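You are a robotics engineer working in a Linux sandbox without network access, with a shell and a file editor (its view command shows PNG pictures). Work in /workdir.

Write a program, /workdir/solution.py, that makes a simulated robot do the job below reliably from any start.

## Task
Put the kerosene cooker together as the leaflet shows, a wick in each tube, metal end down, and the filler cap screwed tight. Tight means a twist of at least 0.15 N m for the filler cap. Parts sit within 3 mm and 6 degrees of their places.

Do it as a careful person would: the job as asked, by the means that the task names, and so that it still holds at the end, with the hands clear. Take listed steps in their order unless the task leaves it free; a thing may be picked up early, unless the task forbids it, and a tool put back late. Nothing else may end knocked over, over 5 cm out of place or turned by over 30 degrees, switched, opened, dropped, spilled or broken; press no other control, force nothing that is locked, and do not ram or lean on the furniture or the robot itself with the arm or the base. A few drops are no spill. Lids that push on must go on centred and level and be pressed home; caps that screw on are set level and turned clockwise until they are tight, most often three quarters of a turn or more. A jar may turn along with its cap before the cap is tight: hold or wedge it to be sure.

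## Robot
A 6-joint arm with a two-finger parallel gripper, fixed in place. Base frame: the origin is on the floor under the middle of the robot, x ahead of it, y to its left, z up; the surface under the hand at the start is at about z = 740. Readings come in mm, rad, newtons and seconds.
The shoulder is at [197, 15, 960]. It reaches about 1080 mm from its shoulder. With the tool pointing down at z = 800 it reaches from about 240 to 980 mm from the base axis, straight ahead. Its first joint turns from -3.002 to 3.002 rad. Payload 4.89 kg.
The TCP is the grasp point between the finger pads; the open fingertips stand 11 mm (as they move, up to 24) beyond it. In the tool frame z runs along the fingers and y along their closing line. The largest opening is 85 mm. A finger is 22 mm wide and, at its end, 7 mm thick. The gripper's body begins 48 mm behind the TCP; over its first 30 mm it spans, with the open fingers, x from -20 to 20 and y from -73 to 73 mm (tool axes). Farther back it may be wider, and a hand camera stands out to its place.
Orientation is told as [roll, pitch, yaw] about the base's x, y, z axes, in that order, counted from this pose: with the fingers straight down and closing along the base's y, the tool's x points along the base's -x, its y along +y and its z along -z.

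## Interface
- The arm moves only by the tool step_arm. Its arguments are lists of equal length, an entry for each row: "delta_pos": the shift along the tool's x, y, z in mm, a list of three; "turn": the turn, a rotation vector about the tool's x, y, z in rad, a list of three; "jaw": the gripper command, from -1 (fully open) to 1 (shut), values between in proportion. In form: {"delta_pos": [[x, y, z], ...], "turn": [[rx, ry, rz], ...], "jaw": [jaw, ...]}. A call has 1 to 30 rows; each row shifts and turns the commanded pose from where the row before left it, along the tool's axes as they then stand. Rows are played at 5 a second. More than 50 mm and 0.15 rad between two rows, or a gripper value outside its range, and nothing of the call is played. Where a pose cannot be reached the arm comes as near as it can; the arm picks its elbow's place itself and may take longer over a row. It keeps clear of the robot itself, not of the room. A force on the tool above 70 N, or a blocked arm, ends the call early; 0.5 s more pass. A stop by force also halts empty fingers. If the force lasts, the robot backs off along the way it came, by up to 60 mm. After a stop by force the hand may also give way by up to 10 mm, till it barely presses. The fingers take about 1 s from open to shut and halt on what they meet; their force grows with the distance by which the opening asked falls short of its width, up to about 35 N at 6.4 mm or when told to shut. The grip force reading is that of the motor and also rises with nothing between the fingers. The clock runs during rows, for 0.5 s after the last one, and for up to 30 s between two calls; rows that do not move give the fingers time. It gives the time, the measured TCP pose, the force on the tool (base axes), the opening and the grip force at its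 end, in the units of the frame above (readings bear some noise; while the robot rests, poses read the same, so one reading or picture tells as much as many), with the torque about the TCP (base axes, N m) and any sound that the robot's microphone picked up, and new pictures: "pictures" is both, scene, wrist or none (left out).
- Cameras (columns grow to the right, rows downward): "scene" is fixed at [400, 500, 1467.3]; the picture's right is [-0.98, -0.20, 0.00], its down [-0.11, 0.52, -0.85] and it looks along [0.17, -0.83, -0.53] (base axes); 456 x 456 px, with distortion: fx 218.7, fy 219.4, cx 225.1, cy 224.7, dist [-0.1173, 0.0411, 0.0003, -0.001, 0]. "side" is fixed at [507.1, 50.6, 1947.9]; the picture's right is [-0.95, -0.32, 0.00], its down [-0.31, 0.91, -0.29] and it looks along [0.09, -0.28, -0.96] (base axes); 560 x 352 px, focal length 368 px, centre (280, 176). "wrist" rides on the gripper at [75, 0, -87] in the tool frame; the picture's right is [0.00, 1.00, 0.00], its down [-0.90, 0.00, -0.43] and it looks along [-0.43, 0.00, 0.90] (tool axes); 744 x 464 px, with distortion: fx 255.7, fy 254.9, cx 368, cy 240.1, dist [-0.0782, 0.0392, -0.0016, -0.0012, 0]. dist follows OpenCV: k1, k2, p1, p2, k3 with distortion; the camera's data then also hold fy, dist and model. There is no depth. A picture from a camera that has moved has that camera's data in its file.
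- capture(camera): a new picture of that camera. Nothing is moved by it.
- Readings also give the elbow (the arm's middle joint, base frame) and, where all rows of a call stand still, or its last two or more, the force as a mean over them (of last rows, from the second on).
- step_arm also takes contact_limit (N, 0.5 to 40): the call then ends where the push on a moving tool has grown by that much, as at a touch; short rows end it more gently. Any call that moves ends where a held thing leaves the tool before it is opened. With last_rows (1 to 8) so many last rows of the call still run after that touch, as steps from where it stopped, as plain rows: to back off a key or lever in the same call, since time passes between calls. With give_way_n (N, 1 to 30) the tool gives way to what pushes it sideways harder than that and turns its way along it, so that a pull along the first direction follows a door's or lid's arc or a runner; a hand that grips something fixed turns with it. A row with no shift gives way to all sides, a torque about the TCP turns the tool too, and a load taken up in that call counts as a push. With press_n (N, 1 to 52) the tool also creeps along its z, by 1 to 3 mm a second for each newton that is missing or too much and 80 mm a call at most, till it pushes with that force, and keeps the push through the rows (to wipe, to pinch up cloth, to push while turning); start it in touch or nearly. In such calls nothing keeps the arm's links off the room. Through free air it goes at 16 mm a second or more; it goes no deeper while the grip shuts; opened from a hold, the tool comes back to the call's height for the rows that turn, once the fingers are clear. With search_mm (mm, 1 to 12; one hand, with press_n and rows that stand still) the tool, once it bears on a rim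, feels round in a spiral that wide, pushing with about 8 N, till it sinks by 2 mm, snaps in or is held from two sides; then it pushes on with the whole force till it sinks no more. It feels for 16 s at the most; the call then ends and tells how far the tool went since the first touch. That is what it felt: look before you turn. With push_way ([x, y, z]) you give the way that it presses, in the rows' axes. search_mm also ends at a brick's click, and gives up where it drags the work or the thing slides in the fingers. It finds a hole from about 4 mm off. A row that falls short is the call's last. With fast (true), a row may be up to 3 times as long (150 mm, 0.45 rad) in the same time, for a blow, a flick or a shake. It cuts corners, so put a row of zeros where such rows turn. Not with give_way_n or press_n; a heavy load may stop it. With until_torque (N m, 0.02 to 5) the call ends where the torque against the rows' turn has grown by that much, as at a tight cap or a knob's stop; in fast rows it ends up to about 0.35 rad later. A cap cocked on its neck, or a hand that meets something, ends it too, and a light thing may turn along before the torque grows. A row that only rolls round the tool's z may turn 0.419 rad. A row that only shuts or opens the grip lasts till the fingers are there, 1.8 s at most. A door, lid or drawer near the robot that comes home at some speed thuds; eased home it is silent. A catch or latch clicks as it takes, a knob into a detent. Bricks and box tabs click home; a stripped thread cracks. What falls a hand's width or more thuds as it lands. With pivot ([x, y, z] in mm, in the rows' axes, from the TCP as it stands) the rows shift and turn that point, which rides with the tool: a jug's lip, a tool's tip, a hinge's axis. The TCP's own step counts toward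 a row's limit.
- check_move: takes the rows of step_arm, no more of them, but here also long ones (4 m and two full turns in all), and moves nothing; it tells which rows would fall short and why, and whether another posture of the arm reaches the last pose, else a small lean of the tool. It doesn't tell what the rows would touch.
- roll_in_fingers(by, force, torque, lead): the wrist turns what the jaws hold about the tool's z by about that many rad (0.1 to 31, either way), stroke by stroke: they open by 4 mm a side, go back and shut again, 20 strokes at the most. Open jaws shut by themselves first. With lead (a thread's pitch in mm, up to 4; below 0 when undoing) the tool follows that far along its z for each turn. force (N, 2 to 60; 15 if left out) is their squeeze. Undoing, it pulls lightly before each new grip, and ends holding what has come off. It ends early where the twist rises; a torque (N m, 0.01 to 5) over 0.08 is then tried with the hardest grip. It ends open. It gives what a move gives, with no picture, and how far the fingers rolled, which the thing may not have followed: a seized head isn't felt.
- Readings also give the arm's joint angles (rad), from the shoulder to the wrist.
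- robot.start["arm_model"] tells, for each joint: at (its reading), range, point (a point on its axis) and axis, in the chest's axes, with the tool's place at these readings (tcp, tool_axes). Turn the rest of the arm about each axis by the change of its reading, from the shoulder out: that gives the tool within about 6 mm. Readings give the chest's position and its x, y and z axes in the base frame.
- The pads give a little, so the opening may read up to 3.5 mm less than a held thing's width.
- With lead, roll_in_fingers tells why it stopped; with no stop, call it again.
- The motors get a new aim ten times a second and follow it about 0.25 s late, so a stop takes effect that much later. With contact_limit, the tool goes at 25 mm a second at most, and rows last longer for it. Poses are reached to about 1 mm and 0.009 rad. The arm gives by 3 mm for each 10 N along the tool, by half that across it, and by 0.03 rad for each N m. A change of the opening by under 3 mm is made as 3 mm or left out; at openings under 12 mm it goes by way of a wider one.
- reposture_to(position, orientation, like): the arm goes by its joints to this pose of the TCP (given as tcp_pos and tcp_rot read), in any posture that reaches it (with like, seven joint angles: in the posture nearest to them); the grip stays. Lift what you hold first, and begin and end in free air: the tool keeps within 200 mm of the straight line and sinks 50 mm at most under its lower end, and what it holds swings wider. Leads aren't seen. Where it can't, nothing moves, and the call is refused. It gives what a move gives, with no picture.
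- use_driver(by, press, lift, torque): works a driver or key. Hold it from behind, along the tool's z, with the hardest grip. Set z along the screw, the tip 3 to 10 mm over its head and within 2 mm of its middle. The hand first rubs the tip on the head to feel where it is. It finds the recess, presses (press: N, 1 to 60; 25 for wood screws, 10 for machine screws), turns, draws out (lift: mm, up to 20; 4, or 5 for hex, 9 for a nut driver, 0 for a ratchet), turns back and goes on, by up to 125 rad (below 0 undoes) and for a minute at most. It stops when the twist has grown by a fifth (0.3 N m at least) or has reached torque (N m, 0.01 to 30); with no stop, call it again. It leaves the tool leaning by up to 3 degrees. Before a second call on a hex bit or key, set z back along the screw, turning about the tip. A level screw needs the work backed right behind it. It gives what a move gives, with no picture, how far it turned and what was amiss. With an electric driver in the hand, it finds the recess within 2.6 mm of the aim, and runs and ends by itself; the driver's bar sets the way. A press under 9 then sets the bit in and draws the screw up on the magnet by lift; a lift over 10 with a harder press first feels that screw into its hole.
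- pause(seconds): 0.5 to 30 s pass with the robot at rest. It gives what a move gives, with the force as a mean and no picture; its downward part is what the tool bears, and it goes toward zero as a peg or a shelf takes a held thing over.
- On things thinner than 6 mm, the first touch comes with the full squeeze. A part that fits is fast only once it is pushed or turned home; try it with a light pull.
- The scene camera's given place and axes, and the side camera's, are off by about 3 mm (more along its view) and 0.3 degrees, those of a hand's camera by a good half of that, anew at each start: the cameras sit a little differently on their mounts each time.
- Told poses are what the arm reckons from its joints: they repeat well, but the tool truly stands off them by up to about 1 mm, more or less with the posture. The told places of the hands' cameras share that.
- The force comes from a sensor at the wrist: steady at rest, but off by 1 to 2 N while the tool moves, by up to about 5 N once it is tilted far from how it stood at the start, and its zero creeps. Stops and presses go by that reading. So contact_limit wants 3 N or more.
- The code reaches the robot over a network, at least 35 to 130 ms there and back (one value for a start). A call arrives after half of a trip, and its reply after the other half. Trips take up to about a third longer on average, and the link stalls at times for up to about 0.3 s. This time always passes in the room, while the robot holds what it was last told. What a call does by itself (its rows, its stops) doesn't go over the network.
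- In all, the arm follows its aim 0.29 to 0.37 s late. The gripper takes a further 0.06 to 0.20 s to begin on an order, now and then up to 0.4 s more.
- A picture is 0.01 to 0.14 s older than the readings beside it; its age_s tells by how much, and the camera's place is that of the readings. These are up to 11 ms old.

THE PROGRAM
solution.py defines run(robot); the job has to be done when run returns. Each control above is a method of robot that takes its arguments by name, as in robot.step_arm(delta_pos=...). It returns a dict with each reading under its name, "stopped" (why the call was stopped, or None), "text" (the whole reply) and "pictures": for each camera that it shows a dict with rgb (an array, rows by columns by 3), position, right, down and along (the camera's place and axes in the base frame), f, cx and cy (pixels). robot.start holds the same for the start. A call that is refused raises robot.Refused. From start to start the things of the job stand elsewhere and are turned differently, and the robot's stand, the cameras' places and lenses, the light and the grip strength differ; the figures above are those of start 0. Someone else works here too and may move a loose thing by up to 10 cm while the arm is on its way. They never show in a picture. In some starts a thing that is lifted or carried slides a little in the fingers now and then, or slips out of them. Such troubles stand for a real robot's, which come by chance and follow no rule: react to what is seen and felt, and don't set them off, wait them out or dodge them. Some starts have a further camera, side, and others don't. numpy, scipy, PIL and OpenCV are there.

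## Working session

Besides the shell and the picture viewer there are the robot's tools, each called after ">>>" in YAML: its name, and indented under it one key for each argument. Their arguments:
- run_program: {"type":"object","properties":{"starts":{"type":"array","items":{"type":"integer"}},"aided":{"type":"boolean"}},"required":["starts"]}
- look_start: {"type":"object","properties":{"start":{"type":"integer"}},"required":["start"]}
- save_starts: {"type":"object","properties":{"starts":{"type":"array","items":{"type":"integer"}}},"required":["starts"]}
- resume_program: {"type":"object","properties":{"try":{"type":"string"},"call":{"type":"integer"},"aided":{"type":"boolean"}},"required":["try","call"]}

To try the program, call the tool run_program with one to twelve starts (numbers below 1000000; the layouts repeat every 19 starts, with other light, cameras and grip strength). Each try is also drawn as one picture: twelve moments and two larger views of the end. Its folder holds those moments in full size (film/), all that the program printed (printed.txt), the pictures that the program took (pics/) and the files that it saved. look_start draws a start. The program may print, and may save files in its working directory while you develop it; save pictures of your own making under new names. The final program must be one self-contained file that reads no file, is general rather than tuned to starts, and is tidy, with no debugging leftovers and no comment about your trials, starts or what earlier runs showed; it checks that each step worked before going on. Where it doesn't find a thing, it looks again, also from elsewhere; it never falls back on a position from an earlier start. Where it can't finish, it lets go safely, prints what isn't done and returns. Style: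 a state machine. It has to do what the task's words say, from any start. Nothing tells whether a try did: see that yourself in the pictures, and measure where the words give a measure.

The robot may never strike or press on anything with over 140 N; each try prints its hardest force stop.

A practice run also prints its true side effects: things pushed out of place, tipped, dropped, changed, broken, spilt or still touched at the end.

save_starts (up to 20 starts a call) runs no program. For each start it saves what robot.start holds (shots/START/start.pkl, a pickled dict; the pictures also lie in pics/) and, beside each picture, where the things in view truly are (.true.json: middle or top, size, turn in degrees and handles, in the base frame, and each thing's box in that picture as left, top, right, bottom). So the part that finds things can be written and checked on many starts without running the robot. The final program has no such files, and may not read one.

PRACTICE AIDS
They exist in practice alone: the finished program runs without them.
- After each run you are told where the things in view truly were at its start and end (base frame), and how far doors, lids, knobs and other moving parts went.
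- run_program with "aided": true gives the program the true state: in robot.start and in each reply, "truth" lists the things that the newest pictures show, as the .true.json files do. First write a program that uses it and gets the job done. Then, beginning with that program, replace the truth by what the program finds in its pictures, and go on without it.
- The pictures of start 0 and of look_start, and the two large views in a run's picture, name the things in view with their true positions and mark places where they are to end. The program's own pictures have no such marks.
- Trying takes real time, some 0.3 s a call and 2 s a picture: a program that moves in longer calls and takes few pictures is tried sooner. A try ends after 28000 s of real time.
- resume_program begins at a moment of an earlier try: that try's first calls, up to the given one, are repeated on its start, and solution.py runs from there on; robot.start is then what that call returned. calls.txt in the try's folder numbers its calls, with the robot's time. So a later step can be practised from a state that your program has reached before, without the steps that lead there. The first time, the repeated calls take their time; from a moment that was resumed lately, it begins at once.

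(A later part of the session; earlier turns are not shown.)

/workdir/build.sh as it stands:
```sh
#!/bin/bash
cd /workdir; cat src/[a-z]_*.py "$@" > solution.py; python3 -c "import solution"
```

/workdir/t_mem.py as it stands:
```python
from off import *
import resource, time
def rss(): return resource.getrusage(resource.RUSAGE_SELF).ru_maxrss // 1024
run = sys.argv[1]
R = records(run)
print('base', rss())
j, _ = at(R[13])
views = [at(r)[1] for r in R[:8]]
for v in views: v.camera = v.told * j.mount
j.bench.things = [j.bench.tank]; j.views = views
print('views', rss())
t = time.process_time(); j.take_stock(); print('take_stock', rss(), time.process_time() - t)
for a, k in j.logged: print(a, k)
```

```bash
cd /workdir && cat src/e_bench.py src/f_search.py
```

```text
# ---------------------------------------------------------------- the bench and moves over it

WRIST_RADIUS = 55.0
STANDOFF = 45.0     # from this far off, a leaning hand goes for a fallen part along its fingers
AWKWARD = 100.0     # the cost of a grip from which the wrist may brush a leg
HOOK_PLAY = 8.0


def spun(pose, kind):
    """The poses in which a part looks the same as in this one."""
    return [pose * upright(np.zeros(3), 2 * np.pi * k / kind.turns) for k in range(kind.turns)]


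def hover_over(kind, grip):
    """How far the hand stands over its grip while it looks at the part."""
    return kind.height + 20 - grip.at(tip_reach(kind.width) * Z)[2]


class Bench:
    """Where everything stands, and the choice of grips and ways that keep clear of it."""

    def __init__(self, arm):
        self.arm, self.things, self.tank = arm, [], None
        self.ground = None      # the outline of where things stood: there the table is sure to be

    def mark_ground(self):
        points = np.vstack([t.pose.at(t.kind.points()) for t in self.things])
        self.ground = cv2.convexHull(points[:, :2].astype(np.float32))

    def on_ground(self, place):
        return cv2.pointPolygonTest(self.ground, tuple(place[:2]), True) > 30

    def others(self, thing):
        return [t for t in self.things if t is not thing and t.base is not thing]

    def loose(self, kind):
        return [t for t in self.things if t.kind is kind and t.base is not self.tank]

    def top(self, things):
        return max([t.pose.p[2] + t.kind.height for t in things] + [TABLE])

    def hover(self, part, seat):
        """The height over its seat at which a part is clear of all that the tank carries."""
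        top = self.top([self.tank] + self.tank.riders)
        return max(part.kind.entry + 14, top + 10 - self.tank.pose.at(seat.p)[2])

    def gaps(self, tools, cloud, without):
        """For each tool pose, the distance of the cloud and the wrist from each thing."""
        points = np.array([tool.at(cloud) for tool in tools])
        wrists = np.array([self.arm.posture(tool).wrist for tool in tools])
        gaps = [np.minimum((points[..., 2] + 12 * (cloud[:, 2] > -30)).min(1),
                           wrists[..., 2].min(1) - WRIST_RADIUS) - TABLE]
        for thing in self.others(without):
            near = apart(points, thing.pose.p) < thing.kind.radius + 45 + 160 * thing.pose.tilt
            hand = np.full(near.shape, 45.0)
            hand[near] = from_drums(thing.pose.local(points[near]), thing.kind.drums)
            wrist = from_drums(thing.pose.local(wrists), thing.kind.drums) - WRIST_RADIUS
            gaps.append(np.minimum(hand.min(1), wrist.min(1)))
        return np.array(gaps).T

    def costs(self, tools, part, held, opening, least_rise):
        """How awkward each tool pose is, and the way up from it with the part in hand."""
        costs, hand = np.full(len(tools), np.inf), hand_points(opening)
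        able = [k for k, tool in enumerate(tools)
                if self.arm.reaches(tool) and self.arm.reaches(tool.shifted(least_rise * Z))]
        if able:
            load = np.vstack([hand, held.at(part.kind.points())])
            gaps = self.gaps([tools[k] for k in able], hand, part)
            gaps = np.minimum(gaps, self.gaps([tools[k].shifted(least_rise * Z) for k in able], hand, part))
            ways = [self.way_up(tools[k], self.safe_height(tools[k], load, part)) for k in able]
            for share in (0.15, 0.4, 0.7):
                poses = [low.shifted(share * (top.p - low.p)) for low, top in ways]
                gaps = np.minimum(gaps, self.gaps(poses, load, part))
            rolls = np.array([self.arm.posture(tools[k]).roll for k in able])
            costs[able] = (np.maximum(20 - gaps, 0) ** 2).sum(1) + 6 * rolls ** 2
        return costs

    def seat_costs(self, part, seats, held):
        """How awkward it is to set a held part into each of these seats (tank frame)."""
        kind = part.kind
        tools = [self.tank.pose * seat * held.inv() for seat in seats]
        costs = self.costs(tools, part, held, kind.release, kind.entry + 14)
        if kind is LEG:
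            mouth = self.tank.pose.at(seats[0].p + (kind.entry + 1) * Z) + 12 * heading(np.arange(6.0))
            for k, tool in enumerate(tools):
                eye = tool.at(CAMERA_IN_TOOL) + kind.entry * Z
                costs[k] += 100 * any(in_drums(t.pose.local(eye), t.pose.local(mouth), t.kind.drums).any()
                                      for t in self.others(part))
        return costs

    def choose_grip(self, part, seat):
        """The grip that best suits both places, as (cost, the part's pose for it, grip).

        Where there is none, the pose only tells whether the part itself is within reach.
        """
        kind, best = part.kind, (np.inf, None, None)
        poses, seats = spun(part.pose, kind), spun(seat, kind)
        for lean, grip in kind.grips():
            if 100 * abs(lean) < best[0]:
                take = self.costs([pose * grip for pose in poses], part, grip.inv(), kind.opening,
                                  hover_over(kind, grip))
                cost = 100 * abs(lean) + take.min() + self.seat_costs(part, seats, grip.inv()).min()
                if cost < best[0] or (best[1] is None and take.min() < np.inf):
                    best = cost, poses[take.argmin()], grip
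        return best

    def free_places(self, part, count=5):
        """Some places on the table with much room round them, at a handy distance."""
        places = np.array([p for p in [*self.arm.hub[:2], TABLE] + shifts(850, 25) if self.on_ground(p)])
        merit = np.min([apart(places, t.middle) - t.kind.radius for t in self.others(part)], axis=0)
        merit -= 0.2 * np.abs(apart(places, self.arm.hub) - 620)
        for _ in range(count):
            place = places[merit.argmax()]
            merit[apart(places, place) < 80] = -np.inf
            yield place

    def turning_costs(self, part, poses, grip):
        """How awkward it is to come and go along the fingers to a grip on a part at these poses."""
        hand, costs = hand_points(part.kind.opening), np.full(len(poses), np.inf)
        for k, pose in enumerate(poses):
            tools = [pose * grip * Pose(-back * Z) for back in (0, STANDOFF)]
            if all(self.arm.reaches(tool.shifted(20 * Z)) for tool in tools):
                gaps = self.gaps(tools + [tools[1].shifted(rise * Z) for rise in (40, 90)], hand, part).min(0)
                if gaps.min() > 1:
                    costs[k] = (np.maximum(20 - gaps, 0) ** 2).sum() + 6 * self.arm.posture(tools[0]).roll ** 2
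        return costs

    def way_to_turn(self, part):
        """The next step in standing a fallen part up: its pose for it, the grip, and its pose after."""
        kind, tilt, yaws = part.kind, part.pose.tilt, np.arange(8) * np.pi / 4
        poses = [kind.resting(tilt, part.middle, yaw) for yaw in yaws] if tilt > 2.5 else [part.pose]
        places, best = list(self.free_places(part)), (np.inf, None)
        for grip, new_tilt in kind.turning_grips(tilt):
            take = self.turning_costs(part, poses, grip) + 900 * (new_tilt == tilt)
            if take.min() < best[0]:
                rests = [kind.resting(new_tilt, place, yaw) for place in places for yaw in yaws]
                put = take.min() + self.turning_costs(part, rests, grip)
                if new_tilt:
                    onward = [self.turning_costs(part, rests, again)
                              for again, last in kind.turning_grips(new_tilt) if last < new_tilt]
                    put += np.min(onward, axis=0).clip(0, 300 if new_tilt < tilt else None)
                if put.min() < best[0]:
                    best = put.min(), (poses[take.argmin()], grip, rests[put.argmin()])
        self.cost = best[0]
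        return best[1]

    def over_neck(self):
        """The upright tool that turns the cap, with its last joint wound back; None if out of reach."""
        place = self.tank.pose * CAP.seats[0].shifted(1.5 * Z)
        tools = [pose * next(CAP.grips())[1] for pose in spun(place, CAP)]
        tool = min(tools, key=lambda t: abs(self.arm.posture(t).roll + 2.7))
        return tool if self.arm.reaches(tool.shifted(25 * Z)) else None

    def handy(self, thing):
        """Whether the tank, or the top ring once the legs are in, stands well within reach."""
        if thing is self.tank:
            return apart(thing.pose.p, self.arm.hub) < self.arm.length + self.arm.wrist_link - 125
        later = Bench(self.arm)
        later.tank = self.tank
        later.things = ([t for t in self.others(thing) if t.kind is not LEG]
                        + [Thing(LEG, self.tank.pose * seat) for seat in LEG.seats])
        return later.choose_grip(thing, RING.seats[0])[0] < AWKWARD

    def pulls(self, thing):
        """Shifts toward the robot, shortest first, that keep a thing among the others but clear of them."""
        inward = bearing(self.arm.hub - thing.pose.p)
        points = np.vstack([t.pose.at(t.kind.points()) for t in self.others(thing)])
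        for length in (25, 45, 70, 100, 130):
            for aside in (0, 0.3, -0.3, 0.6, -0.6, 0.9, -0.9, 1.2, -1.2):
                pull = length * heading(inward + aside)
                gaps = [apart(points, thing.pose.p + k * pull).min() - thing.kind.radius for k in (0, 0.5, 1)]
                if min(gaps[1:]) > min(gaps[0] - 1, 12) and self.on_ground(thing.pose.p + pull):
                    yield pull

    def hooks(self, thing, pull):
        """Tool poses and openings with one finger behind the ring's rim, or both round a socket of the tank."""
        if thing is self.tank:
            tips = max(thing.pose.at(SOCKETS), key=lambda p: p @ pull) - 10 * Z
            for lean in (0, 0.25, 0.5):
                axes = pointing(bearing(thing.pose.p - tips), lean)
                yield Pose(tips - axes[:, 2] * tip_reach(20), axes), 40
        else:
            for opening, side in product((FULL_OPENING, 55, 28), (-1, 1)):
                tips = thing.pose.p + (113 - HOOK_PLAY + opening / 2) * unit(pull) + 10 * Z
                yield Pose(tips + tip_reach(opening) * Z, pointing(bearing(pull) + side * np.pi / 2)), opening

    def way_to_draw(self, thing):
        """The shortest pull that makes a thing handy, with the tool's pose and opening; or None."""
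        start = thing.pose
        for pull in self.pulls(thing):
            hooks = [(tool, opening) for tool, opening in self.hooks(thing, pull)
                     if self.arm.reaches(tool.shifted(20 * Z))
                     and self.gaps([tool, tool.shifted(pull)], hand_points(opening), thing).min() > 4]
            thing.place(start.shifted(0.8 * pull))
            helps = hooks and self.handy(thing)
            thing.place(start)
            if helps:
                return (pull, *hooks[0])
        return None

    def safe_height(self, tool, cloud, without):
        """The tool's height at which the cloud passes over everything."""
        return self.top(self.others(without)) + 25 - (cloud @ tool.R.T)[:, 2].min()

    def within_reach(self, tool):
        """The tool pose, drawn in toward the robot as far as the arm's length demands."""
        inward = -heading(bearing(tool.p - self.arm.hub))
        for _ in range(30):
            excess = self.arm.posture(tool).span - (self.arm.length - 9)
            if excess <= 0:
                break
            tool = tool.shifted((excess + 1) * inward)
        return tool

    def way_up(self, tool, z):
        """Two waypoints from a tool pose to the height z: straight up, then inward if need be."""
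        low, top = tool, Pose([*tool.p[:2], max(z, tool.p[2])], tool.R)
        if self.arm.reaches(top, roll_spare=0):
            return top, top
        for rise in (64, 64, 64, 32, 16, 8, 4):
            if self.arm.reaches(low.shifted(rise * Z), roll_spare=0):
                low = low.shifted(rise * Z)
        return low, self.within_reach(top)


# ---------------------------------------------------------------- searching the table

CELL = 2.0


class Chart:
    """The edges that several views show, laid out on level planes over a patch of table."""

    def __init__(self, views, low, high):
        self.views = views
        self.free = [view.free_pixels() for view in views]
        axes = [a + CELL * np.arange(np.ceil((b - a) / CELL / 8) * 8) for a, b in zip(low[:2], high)]
        self.cells = np.stack(np.meshgrid(*axes, [TABLE]), -1)[:, :, 0]

    def _slopes(self, z):
        """For each view, the colour's slope in each cell, as x + iy, and the view's weight there."""
        size = self.cells.shape[1::-1]
        knots = cv2.resize(self.cells, (size[0] // 4, size[1] // 4)) + z * Z
        for view, free in zip(self.views, self.free):
            uv = cv2.resize(view.project(knots).astype(np.float32), size)
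            steep = unit(view.camera.p - knots)[..., 2].astype(np.float32)
            weight = cv2.resize(steep ** 4, size) * cv2.remap(free, uv, None, cv2.INTER_NEAREST)
            left, top, width, height = cv2.boundingRect(np.uint8(weight > 0.02))
            if width:
                patch = np.s_[top:top + height, left:left + width]
                rgb = cv2.GaussianBlur(view.colours(uv[patch]), (0, 0), 0.8)
                dx, dy = (cv2.Sobel(rgb, -1, k, 1 - k, scale=0.25) for k in (1, 0))
                yield patch, dx + 1j * dy, weight[patch]

    def _fields(self, keys):
        """Edge strength and direction for each (height, tint); for ANY the angle is doubled."""
        fields = {key: np.zeros(self.cells.shape[:2], np.complex64) for key in keys}
        for z in {z for z, _ in fields}:
            tints = [tint for height, tint in fields if height == z]
            weights = np.full(self.cells.shape[:2], 0.4, np.float32)
            for patch, slope, weight in self._slopes(z):
                weights[patch] += weight
                for tint in tints:
                    if any(tint):
                        tinted = slope @ np.float32(tint)
                        edge = tinted / (np.abs(tinted) + 8)
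                    else:
                        edge = (slope ** 2).sum(-1) / ((np.abs(slope) ** 2).sum(-1) + 200)
                    fields[z, tint][patch] += weight * edge
            for tint in tints:
                fields[z, tint] /= weights
        return fields

    def _evidence(self, thing, tilt, yaws):
        """For each yaw, a map of how well the edges agree with the thing resting in each cell."""
        rest = thing.kind.resting(tilt, np.zeros(3), 0.0).shifted(-TABLE * Z)
        rows = thing.edges(rest, 1e5 * Z)
        rows[:, :3] = rows[:, :3] @ rest.R.T
        rows[:, 0] += rest.p
        rows = rows[np.abs(rows[:, 1, 2]) < 0.7]
        points, along, out = (rows[:, k, 0] + 1j * rows[:, k, 1] for k in range(3))
        normals = 1j * along / np.abs(along) * np.sign((out / along).imag)
        keys = [(3 * round(row[0, 2] / 3), tuple(row[3])) for row in rows]
        fields = self._fields(keys)
        for yaw in yaws:
            places, outward = points * np.exp(1j * yaw), normals * np.exp(1j * yaw)
            half = int(np.abs(places).max() / CELL) + 2
            i, j = (np.round(part / CELL).astype(int) + half for part in (places.imag, places.real))
            total = 0
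            for (z, tint), field in fields.items():
                these = np.array([key == (z, tint) for key in keys])
                kernel = np.zeros((2 * half + 1,) * 2, np.complex64)
                np.add.at(kernel, (i[these], j[these]), outward[these] ** (1 if any(tint) else 2))
                for part in (np.real, np.imag):
                    total += cv2.filter2D(part(field).copy(), -1, part(kernel).copy(),
                                          borderType=cv2.BORDER_CONSTANT)
            yield yaw, total / len(rows)

    def candidates(self, thing, tilt, others, count=2):
        """The likeliest poses of a thing in the room that the others leave."""
        kind, yaws = thing.kind, [0.0]
        if kind.oblong or 0 < tilt < np.pi:
            yaws = np.arange(0, np.pi * (1 if kind.oblong else 2), 0.09 if kind.oblong else 9 / max(kind.height, 36))
        best, best_yaw = np.full(self.cells.shape[:2], -1.0), np.zeros(self.cells.shape[:2])
        for yaw, evidence in self._evidence(thing, tilt, yaws):
            best_yaw[evidence > best] = yaw
            best = np.maximum(best, evidence)
        footing = min(kind.drums[0][1], kind.height / 2) if tilt else kind.drums[0][1]
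        for other in others:
            for at, radius, bottom, _, bore in other.kind.drums:
                if bottom == 0 and (footing > 20 or other.kind not in (RING, GRATE)):
                    best[apart(self.cells, other.pose.at([*at, 0])) < radius + max(footing - 8, 0)] = -1
        for _ in range(count):
            peak = np.unravel_index(best.argmax(), best.shape)
            yield best[peak], kind.resting(tilt, self.cells[peak], best_yaw[peak])
            best[apart(self.cells, self.cells[peak]) < 20] = -1

    def leads(self, thing, others, tilts=(0.0,)):
        """Pairs of likeness and pose for the places where the thing may be, the likeliest first."""
        fits = [(evidence, self._refine(thing, pose, others))
                for tilt in tilts for evidence, pose in self.candidates(thing, tilt, others)]
        leads, middle = [], thing.kind.height / 2 * Z
        for evidence, fit in sorted(fits, key=lambda pair: -pair[0] * pair[1].quality):
            if all(apart(fit.pose.at(middle), pose.at(middle)) > 15 for _, pose in leads):
                leads.append((evidence * fit.quality, fit.pose))
        return leads

    def find(self, thing, others):
        """The upright thing's pose, or None if nothing on the patch looks enough like it."""
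        likeness, pose = self.leads(thing, others)[0]
        return pose if likeness > thing.kind.likeness else None

    def _refine(self, thing, pose, others):
        kind = thing.kind
        middle = pose.at(kind.height / 2 * Z)
        views = sorted(self.views, key=lambda v: apart(v.camera.p, middle) + 400 * ~v.sees(middle))[:4]
        if kind.turns < ROUND and not kind.oblong:
            poses = [upright(pose.p, yaw) for yaw in np.arange(0, 2 * np.pi / kind.turns, 0.05)]
            pose = max(poses, key=lambda p: scan(views[:3], thing, p, shifts(2, 2)).max())
        return fit_on_table(views, thing, pose, others, shifts(5, 1))


def fit_on_table(views, thing, pose, others, changes):
    """Fits a thing that rests near a pose, shifted by one of changes and perhaps turned a little."""
    kind = thing.kind
    pose = pose.shifted(changes[scan(views, thing, pose, changes, others).argmax()])
    turns = kind.turns < ROUND or abs(pose.R[2, 2]) < 0.5
    about, sway = (Pose(pose.at(kind.height / 2 * Z)), 0.0) if pose.tumbled else (pose, kind.sway)
    return Fit(views, thing, pose, (3, 3, 0, sway, sway, 0.05 * turns), others, (3, 2, 1.5), about)


def how_it_lies(views, thing, lead, others):
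    """The best fit among all the ways in which a part can rest at about the place of a lead."""
    kind, middle = thing.kind, lead.at(thing.kind.height / 2 * Z)
    changes = shifts(26, 1.5)
    fits = [fit_on_table(views, thing, lead, others, shifts(6, 1))]
    for tilt in (0.0,) + kind.tumbles:
        yaws = [0.0]
        if 0 < tilt < np.pi:
            yaw = max(np.arange(0, 2 * np.pi, 0.2) + lead.yaw, key=lambda yaw: scan(
                views, thing, kind.resting(tilt, middle, yaw), changes[::3], others, blur=2.0).max())
            yaws = [yaw, yaw + np.pi]
        fits += [fit_on_table(views, thing, kind.resting(tilt, middle, yaw), others, changes) for yaw in yaws]

    def merit(fit):
        votes = [v for view in views for v in kind.ends(view, kind, fit.pose, others)] if kind.ends else []
        fit.vote = np.clip(votes or 0, -1, 1).mean()
        return fit.quality * (1 + 0.6 * np.clip(votes or 0, -1, 1).mean()) + 0.03 * (fit is fits[0])

    thing.fits = fits
    return max(fits, key=merit)
```

```bash
cd /workdir && sed -n 1,300p src/g_job.py
```

```text
# ---------------------------------------------------------------- the job

SWEEPS = [[(540, b, 0) for b in (-65, -40, -15, 10)] + [(800, b, 0) for b in (10, -10, -30, -50)],
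          [(760, b, 1.2) for b in (-80, -55, -30, -5, 20, 45)]
          + [(480, b, -1.2) for b in (45, 15, -15, -45, -75)]]
SWEEP_HEIGHT = 330.0
IN_HAND_SLACK = (2.0, 0.5, 0.6, 0.04, 0.015, 0.02)
SLIDES_ACROSS = np.array([(x, y, 0) for x in np.arange(-12, 12.1, 0.5) for y in np.arange(-2, 2.1, 0.8)])
SLIDES_ALONG = np.array([(x, y, z) for x in (-1, 0, 1) for y in np.arange(-2, 2.1, 0.8)
                         for z in np.arange(-13, 13.1, 0.5) if abs(z) > 3.9])
NUDGES = [(0, 0), (0, 0), (0, 0), (3, 0), (-3, 0), (0, 2), (0, -2)]
CAP_PITCH, CAP_TORQUE, CAP_SINKS = 2.3, 0.35, 4.5
MOST_SETBACKS = 16


class Job:
    """The state machine: each state is a method that returns the next one."""

    def __init__(self, robot):
        self.arm = Arm(robot)
        self.bench = Bench(self.arm)
        self.mount = Pose()             # the camera's true place in the frame of its told one
        self.views, self.sweeps = [], 0
        self.to_do = list(LEAFLET_ORDER)
        self.part = self.seat = None    # the part in hand or next, and its place on the tank
        self.grip = self.held = None    # the tool in the part's frame; the part in the tool's
        self.rest = None                # where the part can be set down
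        self.turning = False            # whether the grip is one to stand a fallen part up
        self.tight = False
        self.wanted, self.leads, self.searches = None, [], 0
        self.stuck = []                 # what there is no way to draw nearer
        self.setbacks = self.misses = 0
        self.trouble = None

    def run(self):
        state = self.survey
        while state:
            try:
                state = state()
            except self.arm.robot.Refused as refusal:
                state = self.setback(f"a move was refused ({refusal})", self.resume)

    # -- moving and looking

    def look(self):
        if self.held:
            self.part.pose = self.arm.pose * self.held
        return View(self.arm.picture(), self.mount, self.arm.pose, self.arm.width)

    def travel(self, goal):
        """Goes over everything to goal and feels its way down; False if it was stopped."""
        arm, bench = self.arm, self.bench
        cloud, load = hand_points(max(arm.width, arm.opening)), self.part if self.held else None
        if self.held:
            cloud = np.vstack([cloud, self.held.at(self.part.kind.points())])
        z = max(bench.safe_height(pose, cloud, load) for pose in (arm.aim, goal))
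        low, top = bench.way_up(goal, z)
        pace = 25 if load and load.kind is RING else 40
        if top.p[2] < goal.p[2] + 2:
            return arm.move(*bench.way_up(arm.aim, z), goal, step=pace, rest=2)
        return (arm.move(*bench.way_up(arm.aim, z), top, step=pace)
                and arm.move(low, goal, step=12, rest=2, contact_limit=10))

    def look_from(self, place, height, yaw):
        """A picture from that height over a place, or from as much higher as things demand."""
        bench, lean = self.bench, -np.arcsin(self.arm.pose.R[2, 0]) if self.held else 0.0
        goal = Pose([*place[:2], TABLE + height], pointing(yaw, lean))
        if self.held:
            cloud = self.held.at(self.part.kind.points())
            goal.p[2] = max(goal.p[2], bench.safe_height(goal, cloud, self.part))
        while bench.gaps([bench.within_reach(goal)], hand_points(self.arm.width), self.part).min() < 15:
            goal.p[2] += 15
        self.travel(bench.within_reach(goal))
        return self.look()

    def look_around(self, place, height=300):
        return [self.look_from(place, height, self.arm.outward(place) + roll) for roll in (-1.5, 0, 1.5)]

    def sweep(self, stations):
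        return [self.look_from(self.arm.hub + radius * heading(np.radians(degrees)), SWEEP_HEIGHT,
                               np.radians(degrees) + roll) for radius, degrees, roll in stations]

    def chart(self, views, places, margin):
        return Chart(views, np.min(places, 0) - margin, np.max(places, 0) + margin)

    def lost_hold(self):
        return self.held is not None and (self.arm.let_slip or self.arm.width < self.part.kind.width * 0.4)

    def setback(self, trouble, state):
        """Goes on with state after something went wrong, unless too much has."""
        self.log("!! " + trouble)
        self.trouble, self.setbacks = trouble, self.setbacks + 1
        return state if self.setbacks <= MOST_SETBACKS else self.give_up

    def out_of_reach(self, thing):
        self.wanted = thing
        slides = thing.kind in (RING, TANK) and thing not in self.stuck
        return self.setback(f"the {thing.kind.name} is out of reach", self.draw_in if slides else self.give_up)

    def seek(self, thing, *leads):
        """The state that starts a search for a thing, at the leads first."""
        self.wanted, self.leads, self.searches = thing, list(leads), 0
        return self.inspect

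    def tank_moved(self):
        return self.setback("the tank was not where it was seen", self.seek(self.bench.tank))

    def interrupted(self):
        """The state after a move that did not come to its end."""
        if self.lost_hold():
            return self.setback(f"the {self.part.kind.name} slipped out", self.recover)
        return self.setback("the hand met something", self.seek(self.bench.tank))

    def resume(self):
        """The state to go on with after a search."""
        if self.held:
            return self.interrupted() if self.lost_hold() else self.set_down if self.turning else self.carry
        if self.part and self.part.base is self.bench.tank:
            return self.check
        return self.choose if self.bench.ground is not None else self.survey

    # -- taking stock

    def survey(self):
        """Sweeps over the table, a new way each time, and finds the tank."""
        if self.sweeps == len(SWEEPS):
            return self.give_up
        if not self.views:
            self.arm.move(*self.bench.way_up(self.arm.aim, TABLE + SWEEP_HEIGHT))
        self.views += self.sweep(SWEEPS[self.sweeps])
        self.sweeps += 1
        if self.bench.tank:
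            return self.take_stock
        pose = self.chart(self.views, [v.tool.p for v in self.views], 350).find(Thing(TANK), [])
        if not pose:
            return self.setback("the tank was not found", self.survey)
        self.bench.tank = Thing(TANK, pose)
        self.bench.things.append(self.bench.tank)
        return self.calibrate

    def calibrate(self):
        """Measures the tank, and how the camera sits on its mount, from five sides."""
        tank, middle = self.bench.tank, self.arm.outward(self.bench.tank.pose.p)
        views = [self.look_from(tank.pose.p, height, middle + roll)
                 for height, roll in ((270, 1.57), (270, -1.57), (200, -1.7), (200, 0), (200, 1.7))]
        changes = shifts(6, 1)
        pose = tank.pose.shifted(changes[scan(views, tank, tank.pose, changes).argmax()])
        fit = Fit(views, tank, pose, (5, 5, 0, 0.002, 0.002, 0.05), (), (6, 4, 3, 2, 1.5, 1.5),
                  mount=self.mount, mount_slack=(3, 3, 3, 0.004, 0.004, 0.004))
        self.log("calibrate", fit=fit, thing=tank)
        if min(Fit([view], tank, fit.pose, (0.3,) * 3 + (0,) * 3, (), (1.5,)).quality for view in views) < 0.25:
            pose = self.chart(self.look_around(tank.pose.p), [tank.pose.p], 260).find(tank, [])
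            tank.place(pose or tank.pose)
            return self.setback("the tank was not where it was seen", self.calibrate)
        self.mount = fit.mount
        tank.place(upright(fit.pose.p, fit.pose.yaw))
        for view in self.views:
            view.camera = view.told * self.mount
        return self.take_stock

    def take_stock(self):
        """Finds the parts and holders in the pictures of the sweeps."""
        bench = self.bench
        chart = self.chart(self.views, [v.tool.p for v in self.views], 350)
        missing = []
        for kind in [k for k in PLAINEST_FIRST if all(t.kind is not k for t in bench.things)]:
            thing = Thing(kind)
            stored, places = STORES.get(kind, (None, []))
            for place in places:
                Thing(stored).put_on(thing, place)
            pose = chart.find(thing, bench.things)
            if pose:
                thing.place(pose)
                bench.things += [thing] + thing.riders
                self.log("found " + kind.name, at=pose.p)
            else:
                missing.append(kind.name)
        if missing:
            return self.setback(f"the {' and the '.join(missing)} could not be found", self.survey)
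        bench.mark_ground()
        self.views, self.setbacks = [], 0
        return self.choose

    # -- taking a part

    def choose(self):
        """Picks the next part, its seat and a grip that suits both."""
        if not self.to_do:
            return self.finish
        kind, bench, hub = self.to_do[0], self.bench, self.arm.hub
        taken = [t.seat.p for t in bench.tank.riders if t.kind is kind]
        free = [s for s in kind.seats if all(apart(s.p, p) > 10 for p in taken)]
        self.seat = max(free, key=lambda s: apart(bench.tank.pose.at(s.p), hub))
        self.part = min(bench.loose(kind), key=lambda t: (t.base is not None, apart(t.pose.p, hub)))
        self.turning = self.part.pose.tumbled
        if self.turning:
            return self.setback(f"the {kind.name} has fallen over", self.plan_turn)
        if kind is RING or (kind is LEG and not taken):
            ring = bench.loose(RING)[0]
            if ring not in self.stuck and not bench.handy(ring):
                return self.out_of_reach(ring)
        cost, pose, self.grip = bench.choose_grip(self.part, self.seat)
        if np.isinf(cost) or (kind is CAP and not bench.over_neck()):
            return self.out_of_reach(bench.tank if pose else self.part)
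        self.part.pose = pose
        self.log("choose " + kind.name, cost=cost, lean=np.arccos(-self.grip.R[2, 2]), roll=self.arm.posture(self.part.pose * self.grip).roll)
        return self.approach

    def plan_turn(self):
        way = self.bench.way_to_turn(self.part)
        if not way:
            return self.give_up
        self.part.pose, self.grip, self.rest = way
        self.log("choose turn", cost=self.bench.cost, lean=-np.arcsin((way[0] * way[1]).R[2, 0]), tilts=np.degrees([way[0].tilt, way[2].tilt]), rest=way[2].p)
        return self.approach

    def stood_off(self, tool):
        """The tool's pose before it goes for a grip, and after it has let go."""
        if self.turning:
            return tool * Pose(-STANDOFF * Z)
        return tool.shifted(hover_over(self.part.kind, self.grip) * Z)

    def approach(self):
        self.arm.opening = self.part.kind.opening
        return self.locate if self.travel(self.stood_off(self.part.pose * self.grip)) else self.interrupted()

    def locate(self):
        """Measures the part from right before the fingers."""
        part, kind = self.part, self.part.kind
        fit = fit_on_table([self.look()], part, part.pose, self.bench.others(part), shifts(7, 0.7))
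        self.log("locate", fit=fit, thing=part)
        if fit.quality < (0.25 if self.turning else 0.35):
            return self.setback(f"the {kind.name} was not where it was seen", self.seek(part.base or part))
        part.pose = fit.pose
        return self.grasp

    def grasp(self):
        arm, part, kind = self.arm, self.part, self.part.kind
        goal = part.pose * self.grip
        over = self.stood_off(goal)
        arm.move(over)
        arm.settle(over, tip_reach(kind.width) * Z)
        arm.feel(goal.p - over.p, 5)
        self.log("down", err=arm.pose.p - goal.p)
        if kind is RING or (self.turning and kind in (WICK, LEG)):
            # So little of it stands over the table that the fingertips have to touch that first.
            arm.feel(-9 * Z, 3, step=1)
            self.log("table")
            arm.move(arm.aim.shifted(Z))
        if kind is RING:
            arm.grip(kind.width - 8)
        if np.linalg.norm(arm.pose.p - goal.p) < 6 and arm.width > kind.width - 4:
            arm.grip(0)
        self.log("shut")
        if not max(kind.width - (10 if self.turning else 4), 1) < arm.width < kind.width + 4:
            arm.grip(kind.opening)
            arm.move(over)
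            return self.setback(f"the fingers missed the {kind.name}", self.seek(part.base or part))
        self.held = arm.pose.inv() * part.pose
        self.held.p[1] = self.grip.inv().p[1]
        self.rest, self.misses = self.rest if self.turning else part.pose, 0
        part.take_off()
        return self.resume if arm.move(arm.aim.shifted(24 * Z), step=8) else self.interrupted()

    # -- setting it in

    def over_seat(self, height):
        """The tool's pose with the held part that high over its seat."""
        return (self.bench.tank.pose * self.seat).shifted(height * Z) * self.held.inv()

    def off_seat(self):
        """Where the held part is, seen from its seat."""
        return (self.bench.tank.pose * self.seat).inv() * self.arm.pose * self.held

    def carry(self):
        arm, bench, kind = self.arm, self.bench, self.part.kind
        seats = spun(self.seat, kind)
        costs = bench.seat_costs(self.part, seats, self.held)
        if np.isinf(costs.min()) or (kind is CAP and not bench.over_neck()):
            return self.setback(f"the {kind.name} cannot be set in with this grip", self.set_down)
        self.seat = seats[np.argmin(costs)]
        low = self.over_seat(kind.entry + 14)
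        goal = bench.way_up(low, self.over_seat(bench.hover(self.part, self.seat)).p[2])[0]
        self.log("carry", cost=min(costs), roll=arm.posture(goal).roll)
        return self.aim if self.travel(goal) and not self.lost_hold() else self.interrupted()

    def measure_hold(self, view):
        """Finds how the part sits in the fingers; it is left as it was if it hardly shows."""
        part, tool, others = self.part, self.arm.pose, self.bench.others(self.part)
        pads = tool * Pose((tip_reach(part.kind.width) - 6) * Z)
        reaches = (5, 3, 2, 1.5) if part.kind in (OUTER, SHIELD) else (3, 2, 1.5)

        starts = [np.zeros(3)]
        # On wicks and legs a slide along the fingers only shows by touch.
        for slides in [SLIDES_ACROSS] + [SLIDES_ALONG] * (part.kind not in (WICK, LEG)):
            evidence = scan([view], part, part.pose, slides @ tool.R.T, others)
            for _ in range(3):
                starts.append(slides[evidence.argmax()])
                evidence[np.linalg.norm(slides - starts[-1], axis=1) < 3] = -1
```

```bash
cd /workdir && sed -n 300,600p src/g_job.py; cat dev.py dev_drop.py
```

```text
        def merit(fit):
            slide = np.abs((fit.pose.p - part.pose.p) @ tool.R)
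            return fit.quality - 0.06 * (slide[0] > 3) - 0.1 * (slide[2] > 3)

        fit = max((Fit([view], part, part.pose.shifted(tool.R @ start), IN_HAND_SLACK, others, reaches, pads)
                   for start in starts), key=merit)
        self.log("in hand", fit=fit, thing=part, frame=tool)
        if fit.quality > 0.3 and fit.spread[0] < 1.2:
            part.pose, self.held = fit.pose, tool.inv() * fit.pose

    def measure_tank(self, view):
        """Measures the tank anew; False if it is not there."""
        tank, others = self.bench.tank, self.bench.others(self.bench.tank)
        changes = shifts(4, 1)
        evidence = scan([view], tank, tank.pose, changes, others)
        start = tank.pose.shifted(changes[np.argmax(evidence - 0.01 * np.linalg.norm(changes, axis=1))])
        fit = Fit([view], tank, start, (1.5, 1.5, 0, 0, 0, 0.01), others, (3, 2, 1.5))
        self.log("tank", fit=fit, thing=tank)
        if fit.quality > 0.25:
            tank.place(fit.pose)
        return fit.quality > 0.25

    def aim(self):
        """Brings the part right over its seat, by pictures that show both."""
        arm, kind = self.arm, self.part.kind
        for _ in range(3):
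            view = self.look()
            self.measure_hold(view)
            if not self.measure_tank(view):
                return self.tank_moved()
            goal = self.over_seat(kind.entry + 5) * Pose([*NUDGES[self.misses], 0])
            far = np.linalg.norm(goal.p - arm.pose.p) > 3
            level = Pose([*goal.p[:2], arm.aim.p[2]], goal.R)
            if far and not arm.move(level, goal, step=12, contact_limit=8):
                break
            if not arm.settle(goal, self.held.p) or not far:
                break
        return self.interrupted() if self.lost_hold() else self.insert

    def insert(self):
        """Lowers the part by feel, harder if it sticks, and after a miss with a search."""
        arm, kind = self.arm, self.part.kind
        for limit in (4, 8):
            if self.off_seat().p[2] > min(kind.guided, 5) and not self.lost_hold():
                arm.feel(-(self.off_seat().p[2] + 8) * Z, limit, step=2.5)
                self.log("lowered", off=self.off_seat().p)
        stuck = self.off_seat().p[2] > kind.guided and not self.lost_hold()
        if stuck and (kind in (OUTER, SHIELD) or self.misses in (1, 3, 4)):
            arm.feel_round()
            self.log("searched", off=self.off_seat().p, text=str(arm.stopped))
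        return self.interrupted() if self.lost_hold() else self.confirm

    def confirm(self):
        """Makes sure, before letting go, that the part is down in its seat and not beside it."""
        kind = self.part.kind
        if kind not in (STRAINER, WICK):
            view = self.look()
            self.measure_hold(view)
            self.measure_tank(view)
        off = self.off_seat()
        self.log("confirm", off=off.p, tilt=np.degrees(off.tilt))
        if off.p[2] > kind.guided:
            if kind in (STRAINER, WICK, LEG) and 3 < abs(kind.entry - off.p[2]) < 13:
                # It stands on the mouth of its hole, which tells how far it has slid along the fingers.
                self.held = self.held.shifted((kind.entry - off.p[2]) * self.arm.pose.R[2])
            return self.setback(f"the {kind.name} did not go in", self.withdraw)
        if self.misses < 3 and (np.hypot(*off.p[:2]) > 4 + off.p[2] / 5 or off.tilt > 0.06):
            return self.setback(f"the {kind.name} did not sit straight", self.withdraw)
        return self.release

    def withdraw(self):
        self.misses += 1
        rise = max(self.part.kind.entry + 14 - self.off_seat().p[2], 8)
        if not self.arm.move(self.arm.aim.shifted(rise * Z), step=8, rest=2):
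            return self.interrupted()
        return self.aim if self.misses < len(NUDGES) else self.set_down

    def release(self):
        arm, kind = self.arm, self.part.kind
        arm.grip(kind.release)
        self.held = None
        self.part.put_on(self.bench.tank, self.seat)
        self.back_off()
        return self.check

    def back_off(self):
        goal = self.stood_off(self.arm.aim)
        self.arm.move(goal if self.turning else self.bench.way_up(self.arm.aim, goal.p[2])[0], step=20, rest=2)

    def fit_near(self, views, pose):
        kind = self.part.kind
        slack = (1.5, 1.5, 0.6, 0.015, 0.015, 0.03 * (kind.turns < ROUND))
        return Fit(views, self.part, pose, slack, self.bench.others(self.part), (3, 2, 1.5))

    def seated(self, views):
        fit = self.fit_near(views, self.part.pose)
        self.log("check", fit=fit, thing=self.part)
        off = self.part.pose.inv() * fit.pose
        return fit.quality > 0.24 and np.linalg.norm(off.p) < 3 and off.tilt < 0.05

    def check(self):
        """Looks at the part that was let go, from more sides if there is doubt."""
        part, kind, views = self.part, self.part.kind, [self.look()]
        self.measure_tank(views[0])
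        if not self.seated(views):
            views = self.look_around(part.pose.p, part.pose.p[2] + kind.height + 60 - TABLE)
            if not self.measure_tank(views[1]):
                return self.tank_moved()
            if not self.seated(views):
                return self.setback(f"the {kind.name} is not in its place", self.retake)
        return self.tick_off

    def tick_off(self):
        if self.part.kind is CAP and not self.tight:
            return self.screw
        self.to_do.pop(0)
        self.part, self.setbacks = None, 0
        return self.choose

    def screw(self):
        """Turns the cap about the neck's axis until the twist rises."""
        arm, tool, rolled = self.arm, self.bench.over_neck(), 0.0
        arm.opening = CAP.release
        if not tool:
            return self.out_of_reach(self.bench.tank)
        if not arm.move(self.bench.way_up(tool, arm.aim.p[2])[0], tool.shifted(22 * Z)):
            return self.interrupted()
        if not self.measure_tank(self.look()):
            return self.tank_moved()
        tool = self.bench.over_neck() or tool
        arm.feel(tool.p - arm.aim.p, 5)
        arm.settle(tool, tip_reach(CAP.width) * Z)
        while rolled < 30 and not (arm.stopped and rolled):
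            rolled += arm.roll(by=16, force=20, torque=CAP_TORQUE, lead=CAP_PITCH) + 0.01
            self.log("rolled", rolled=rolled, text=str(arm.stopped))
        twisted = "torque asked" in arm.stopped
        self.tight = twisted and rolled > CAP_SINKS / CAP_PITCH * np.pi
        if twisted and not self.tight:
            arm.roll(by=-rolled - 3, force=20, lead=-CAP_PITCH)
        arm.grip(CAP.release)
        self.back_off()
        if not self.tight:
            return self.setback("the filler cap did not get tight", self.retake)
        self.part.take_off()
        self.part.put_on(self.bench.tank, self.seat.shifted(-CAP_SINKS * Z))
        return self.check

    # -- when something is amiss

    def search(self):
        """Looks for the wanted thing round its last place, and the next times all over the table."""
        thing, kind, others = self.wanted, self.wanted.kind, self.bench.others(self.wanted)
        if self.searches > len(SWEEPS):
            self.trouble = f"the {kind.name} could not be found"
            return self.give_up
        if self.searches:
            views = self.sweep(SWEEPS[self.searches - 1])
            chart = self.chart(views, [v.tool.p for v in views], 350)
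        else:
            chart = self.chart(self.look_around(thing.middle), [thing.middle], 200 + kind.radius)
        self.searches += 1
        leads = chart.leads(thing, others, (0.0,) + kind.tumbles)
        self.log("found leads", likeness=[l for l, _ in leads], tilts=[np.degrees(p.tilt) for _, p in leads])
        self.leads = [pose for likeness, pose in leads[:4] if likeness > kind.likeness / (4 if kind.tumbles else 1)]
        return self.inspect

    def inspect(self):
        """Follows the next lead; a part that may have fallen over gets a close look."""
        thing, kind = self.wanted, self.wanted.kind
        if not self.leads:
            return self.search
        thing.place(self.leads.pop(0))
        if kind.tumbles:
            top = thing.pose.at(kind.points())[:, 2].max()
            views = self.look_around(thing.middle, top + 45 - TABLE)
            fit = how_it_lies(views, thing, thing.pose, self.bench.others(thing))
            self.log("inspect " + " ".join("%.0f:%.2f(%.1f)" % (np.degrees(f.pose.tilt), f.quality, f.vote) for f in thing.fits), fit=fit, thing=thing)
            if fit.quality < 0.35:
                return self.inspect
            thing.place(fit.pose)
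        self.log("found " + kind.name, at=thing.pose.p)
        return self.resume

    def draw_in(self):
        """Slides the top ring or the tank nearer to the robot."""
        arm, thing = self.arm, self.wanted
        way, play = self.bench.way_to_draw(thing), HOOK_PLAY * (thing.kind is RING)
        if not way:
            self.stuck.append(thing)
            return self.resume
        pull, tool, opening = way
        arm.opening = opening
        if self.travel(tool):
            if thing.kind is TANK:
                arm.grip(0)
            arm.move(tool.shifted(pull + play * unit(pull)), step=5, contact_limit=25)
            self.log("drawn in", pull=pull)
            arm.grip(opening)
            arm.move(arm.aim.shifted(-play / 2 * unit(pull)))
            thing.place(thing.pose.shifted(pull))
        return self.seek(thing)

    def retake(self):
        """Finds a part that was let go beside its seat, so that it can be taken again."""
        part, bench = self.part, self.bench
        views = self.look_around(part.pose.p, part.pose.p[2] + part.kind.height + 80 - TABLE)
        changes = np.vstack([shifts(16, 1.5) + z * Z for z in np.arange(0, min(part.kind.entry, 45) + 3, 2)])
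        evidence = scan(views, part, part.pose, changes, bench.others(part), blur=1.5)
        fit = self.fit_near(views, part.pose.shifted(changes[evidence.argmax()]))
        self.log("retake", fit=fit, thing=part)
        if fit.quality > 0.15 and np.linalg.norm(fit.pose.p - part.pose.p) < 3 and fit.pose.tilt < 0.05:
            return self.tick_off
        part.take_off()
        if fit.quality < 0.25:
            return self.seek(part)
        part.pose = fit.pose
        return self.choose

    def recover(self):
        """Looks for a part that slipped out of the fingers, first where it would have dropped."""
        part, tank = self.part, self.bench.tank
        part.pose, self.held = self.arm.pose * self.held, None
        self.arm.grip(part.kind.opening)
        if not self.turning and apart(part.pose.p, tank.pose.at(self.seat.p)) < 12:
            part.put_on(tank, self.seat)
            return self.retake
        return self.seek(part, self.rest) if apart(part.pose.p, self.rest.p) < 12 else self.seek(part)

    def set_down(self):
        """Sets the held part down: turned if it had fallen over, else where it was taken."""
        self.lower_to_rest()
        return self.interrupted() if self.held else self.seek(self.part, self.rest)

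    def lower_to_rest(self):
        arm = self.arm
        if not self.travel(self.rest.shifted(26 * Z) * self.held.inv()):
            return
        self.measure_hold(self.look())
        over = self.rest.shifted(26 * Z) * self.held.inv()
        arm.move(over)
        arm.settle(over, self.held.p)
        arm.feel(-40 * Z, step=2.5)
        self.log("set down", by=arm.pose.p - over.p)
        if arm.pose.p[2] > over.p[2] - 16 and not self.turning:
            arm.feel_round()
        if not self.lost_hold():
            self.part.pose, self.held = self.rest, None
            arm.grip(self.part.kind.opening)
            self.back_off()

    def give_up(self):
        if self.held and not self.lost_hold():
            self.lower_to_rest()
        return self.finish

    def finish(self):
        arm, bench = self.arm, self.bench
        arm.move(*bench.way_up(arm.aim, max(bench.top(bench.things) + 100, TABLE + SWEEP_HEIGHT)))
        if self.to_do:
            print(f"Stopped: {self.trouble}. Not put in: {', '.join(kind.name for kind in self.to_do)}.")
        else:
            print("The cooker is put together and its filler cap is tight.")


def run(robot):
    Job(robot).run()


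import pickle, os, time, builtins
np.set_printoptions(precision=1, suppress=True, linewidth=200)
NAMES = {'stove tank': TANK, 'fuel strainer': STRAINER, 'filler cap': CAP, 'stove wick': WICK, 'inner burner sleeve': INNER,
         'outer burner sleeve': OUTER, 'heat shield': SHIELD, 'stove leg': LEG, 'top ring': RING, 'pot grate': GRATE, 'wick holder': WICK_HOLDER, 'leg holder': LEG_HOLDER}
KINDS = {k.name: k for k in NAMES.values()}
LOG = []
def note(*a):
    if not LOG: LOG.append(open('log.txt', 'w'))
    LOG[0].write(' '.join(map(str, a)) + '\n'); LOG[0].flush()
class Spy:
    def __init__(s, robot): s.r = robot; s.start = robot.start; s.n = 0; s.truth = robot.start.get('truth', []); s.t = 0; s.Refused = getattr(robot, 'Refused', Exception)
    def __getattr__(s, k):
        def f(**kw):
            r = getattr(s.r, k)(**kw); s.n += 1; s.t = r.get('time_s', s.t)
            if k == 'capture': s.truth = r.get('truth', [])
            if r.get('stopped') and 'force on the tool changed' not in r['stopped'] and 'torque asked' not in r['stopped']: note('   ! call', s.n, k, r['stopped'][:110])
            for key in r:
                if 'sound' in key or 'heard' in key: note('   ! sound', s.n, r[key])
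            return r
        return f
class Dev(Job):
    def __init__(s, robot):
        s.spy = Spy(robot); Job.__init__(s, s.spy); s.records = []
    def look(s):
        import sys
        v = Job.look(s); a = s.arm
        s.records.append(dict(n=s.spy.n, by=sys._getframe(1).f_code.co_name, pic=s.pic, tool=(a.pose.p, a.pose.R), width=a.width, truth=s.spy.truth, state=s.dump()))
        return v
    def dump(s):
        P = lambda p: None if p is None else (p.p.copy(), p.R.copy())
        T = s.bench.things; I = lambda t: T.index(t) if t in T else None
        return dict(things=[(t.kind.name, P(t.pose), P(t.seat), I(t.base)) for t in T], mount=P(s.mount), to_do=[k.name for k in s.to_do], table=TABLE,
                    part=I(s.part), grip=P(s.grip), held=P(s.held), seat=P(s.seat), rest=P(s.rest), turning=s.turning, ground=s.bench.ground, misses=s.misses, tight=s.tight)
    def restore(s, d):
        P = lambda p: None if p is None else Pose(*p)
        T = s.bench.things = [Thing(KINDS[n], P(p)) for n, p, _, _ in d['things']]
        for t, (n, p, seat, base) in zip(T, d['things']):
            if base is not None: t.put_on(T[base], P(seat)); t.pose = P(p)
            if n == 'tank': s.bench.tank = t
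        for k in ('mount', 'grip', 'held', 'seat', 'rest'): setattr(s, k, P(d.get(k)))
        s.turning = d.get('turning', False); s.bench.ground = d.get('ground')
        if s.bench.ground is None and T: s.bench.mark_ground()
        s.to_do = [KINDS[n] for n in d['to_do']]; s.misses = d['misses']; s.tight = d.get('tight', False)
        s.part = None if d['part'] is None else T[d['part']]
    def nearest(s, thing, pose=None):
        c = (pose or thing.pose).at(thing.kind.height / 2 * Z)
        L = [t for t in s.spy.truth if NAMES.get(t['name']) is thing.kind]
        return min(L, key=lambda t: np.linalg.norm(t['centre'] - c)) if L else None
    def log(s, tag, fit=None, thing=None, frame=None, **kw):
        a = s.arm; out = f'{s.spy.n:4d} {s.spy.t:6.1f} {tag}'
        if fit is not None:
            R = frame.R if frame else np.eye(3)
            out += f' q {fit.quality:.2f} n {fit.count} sx {fit.spread[0]:.1f} d {(fit.pose.p - thing.pose.p) @ R} r {np.degrees(turn_vector(fit.pose.R @ thing.pose.R.T)) @ R}'
            t = s.nearest(thing, fit.pose)
            if t: out += f" | true-fit {t['centre'] - fit.pose.at(thing.kind.height / 2 * Z)} tilt {t['tilt']} ({np.degrees(fit.pose.tilt):.1f}) z {t['foot_top_z']}"
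        elif not tag.startswith(('choose', 'carry', 'found')):
            out += f" p {a.pose.p} F {a.force} w {a.width} g {a.reply['grasp_force']}"
        for k, v in kw.items(): out += f' {k} {np.round(v, 2) if not isinstance(v, (str, bool)) else v}'
        note(out)
    def save(s):
        for r in s.records: r['pic'] = {k: v for k, v in r['pic'].items() if k != 'rgb'}
        pickle.dump(s.records, open('records.pkl', 'wb'))
_picture = Arm.picture
def _keep(arm):
    Dev.pic = _picture(arm); return Dev.pic
Arm.picture = _keep
def run(robot):
    j = Dev(robot)
    try: j.run()
    finally: j.save()


class Drop(Dev):
    """Practice only: lets each part fall once on its way to the tank."""
    ORDER = [STRAINER, CAP, WICK, INNER, OUTER, LEG]
    def __init__(s, robot):
        Dev.__init__(s, robot); s.to_do = list(s.ORDER); s.fallen = []
        s.rng = np.random.default_rng(int(abs(s.arm.pose.p[0]) * 977) % 100000)
    def choose(s):
        s.stuck = s.bench.loose(RING)
        return Dev.choose(s)
    def give_up(s):
        note('GAVE UP', s.trouble)
        if s.held and not s.lost_hold(): s.lower_to_rest()
        if s.part is None or s.part.base or not s.to_do: return s.finish
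        s.held = None; s.bench.things.remove(s.part); s.part = None; s.to_do.pop(0); s.setbacks = 0
        return s.choose
    def screw(s):
        s.tight = True
        return s.tick_off
    def carry(s):
        arm, b, kind = s.arm, s.bench, s.part.kind
        if kind in s.fallen: return Dev.carry(s)
        s.fallen.append(kind)
        c = list(b.free_places(s.part))[s.rng.integers(3)]
        lean = s.rng.uniform(0.5, 0.9)
        tool = Pose(c + Z * 200, pointing(arm.outward(c) + s.rng.choice([-1.3, 1.3]) + s.rng.uniform(-.4, .4), -lean))
        low = (tool * s.held).at(kind.points())[:, 2].min()
        mid = (tool * s.held).at(kind.height / 2 * Z)
        tool = tool.shifted([*(c - mid)[:2], TABLE + (s.rng.uniform(70, 110) if kind in (CAP, STRAINER) else 25) - low])
        s.travel(tool); arm.grip(85 if kind not in (OUTER, SHIELD) else 60); arm.play([STILL] * 8); arm.let_slip = True
        note('dropped', kind.name, 'at', c, 'lean %.2f' % lean)
        return s.interrupted()
def run(robot):
    j = Drop(robot)
    try: j.run()
    finally: j.save()
```

```bash
cd /workdir && cp -r src src_v5 && ./build.sh dev.py && timeout 500 python3 t_mem.py 014_start19 2>&1 | tail -15; cat lg.sh sh.sh; ls runs | tail -20
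```

```text
base 85
views 126
take_stock 291 17.646383397
('found top ring',) {'at': array([ 998.5, -141.6,  740. ])}
('found wick holder',) {'at': array([732.7, -98. , 740. ])}
('found leg holder',) {'at': array([875.4,  37.1, 740. ])}
('found heat shield',) {'at': array([ 324. , -578.5,  740. ])}
('found grate',) {'at': array([ 457.6, -764.4,  740. ])}
('found outer sleeve',) {'at': array([ 466.9, -414.8,  740. ])}
('found inner sleeve',) {'at': array([ 579.5, -516.6,  740. ])}
('found filler cap',) {'at': array([ 579.7, -277. ,  740. ])}
('found strainer',) {'at': array([ 662.1, -220.1,  740. ])}
#!/bin/bash
# lg.sh RUN : setbacks and stops of each start of a run
cd /workdir; for d in runs/$1_*; do echo "== $d $(tail -1 $d/log.txt | cut -c1-12) $(tail -1 $d/printed.txt | cut -c1-110)"; grep -E '!!|! call|! sound' $d/log.txt | sed -E 's/ p \[.*//; s/; the commanded.*//' | cut -c1-120 | head -${2:-8}; done
#!/bin/bash
# sh.sh RUN_start from to : compact log
grep -vE " (tank q|lowered|confirm|carry|down|found [a-z ]* at)" runs/$1/log.txt | sed -E 's/ p \[[^]]*\] F \[[^]]*\]//; s/; the commanded.*//; s/ sx [0-9.]*//; s/ +/ /g' | sed -n "${2:-1},${3:-999}p" | cut -c1-${4:-170}
015_start44
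015_start46
015_start47
015_start51
015_start52
015_start53
015_start54
016_start60
016_start62
016_start66
016_start68
016_start71
016_start74
017_start80
017_start81
017_start83
017_start86
018_start80
019_start80
020_start81
```

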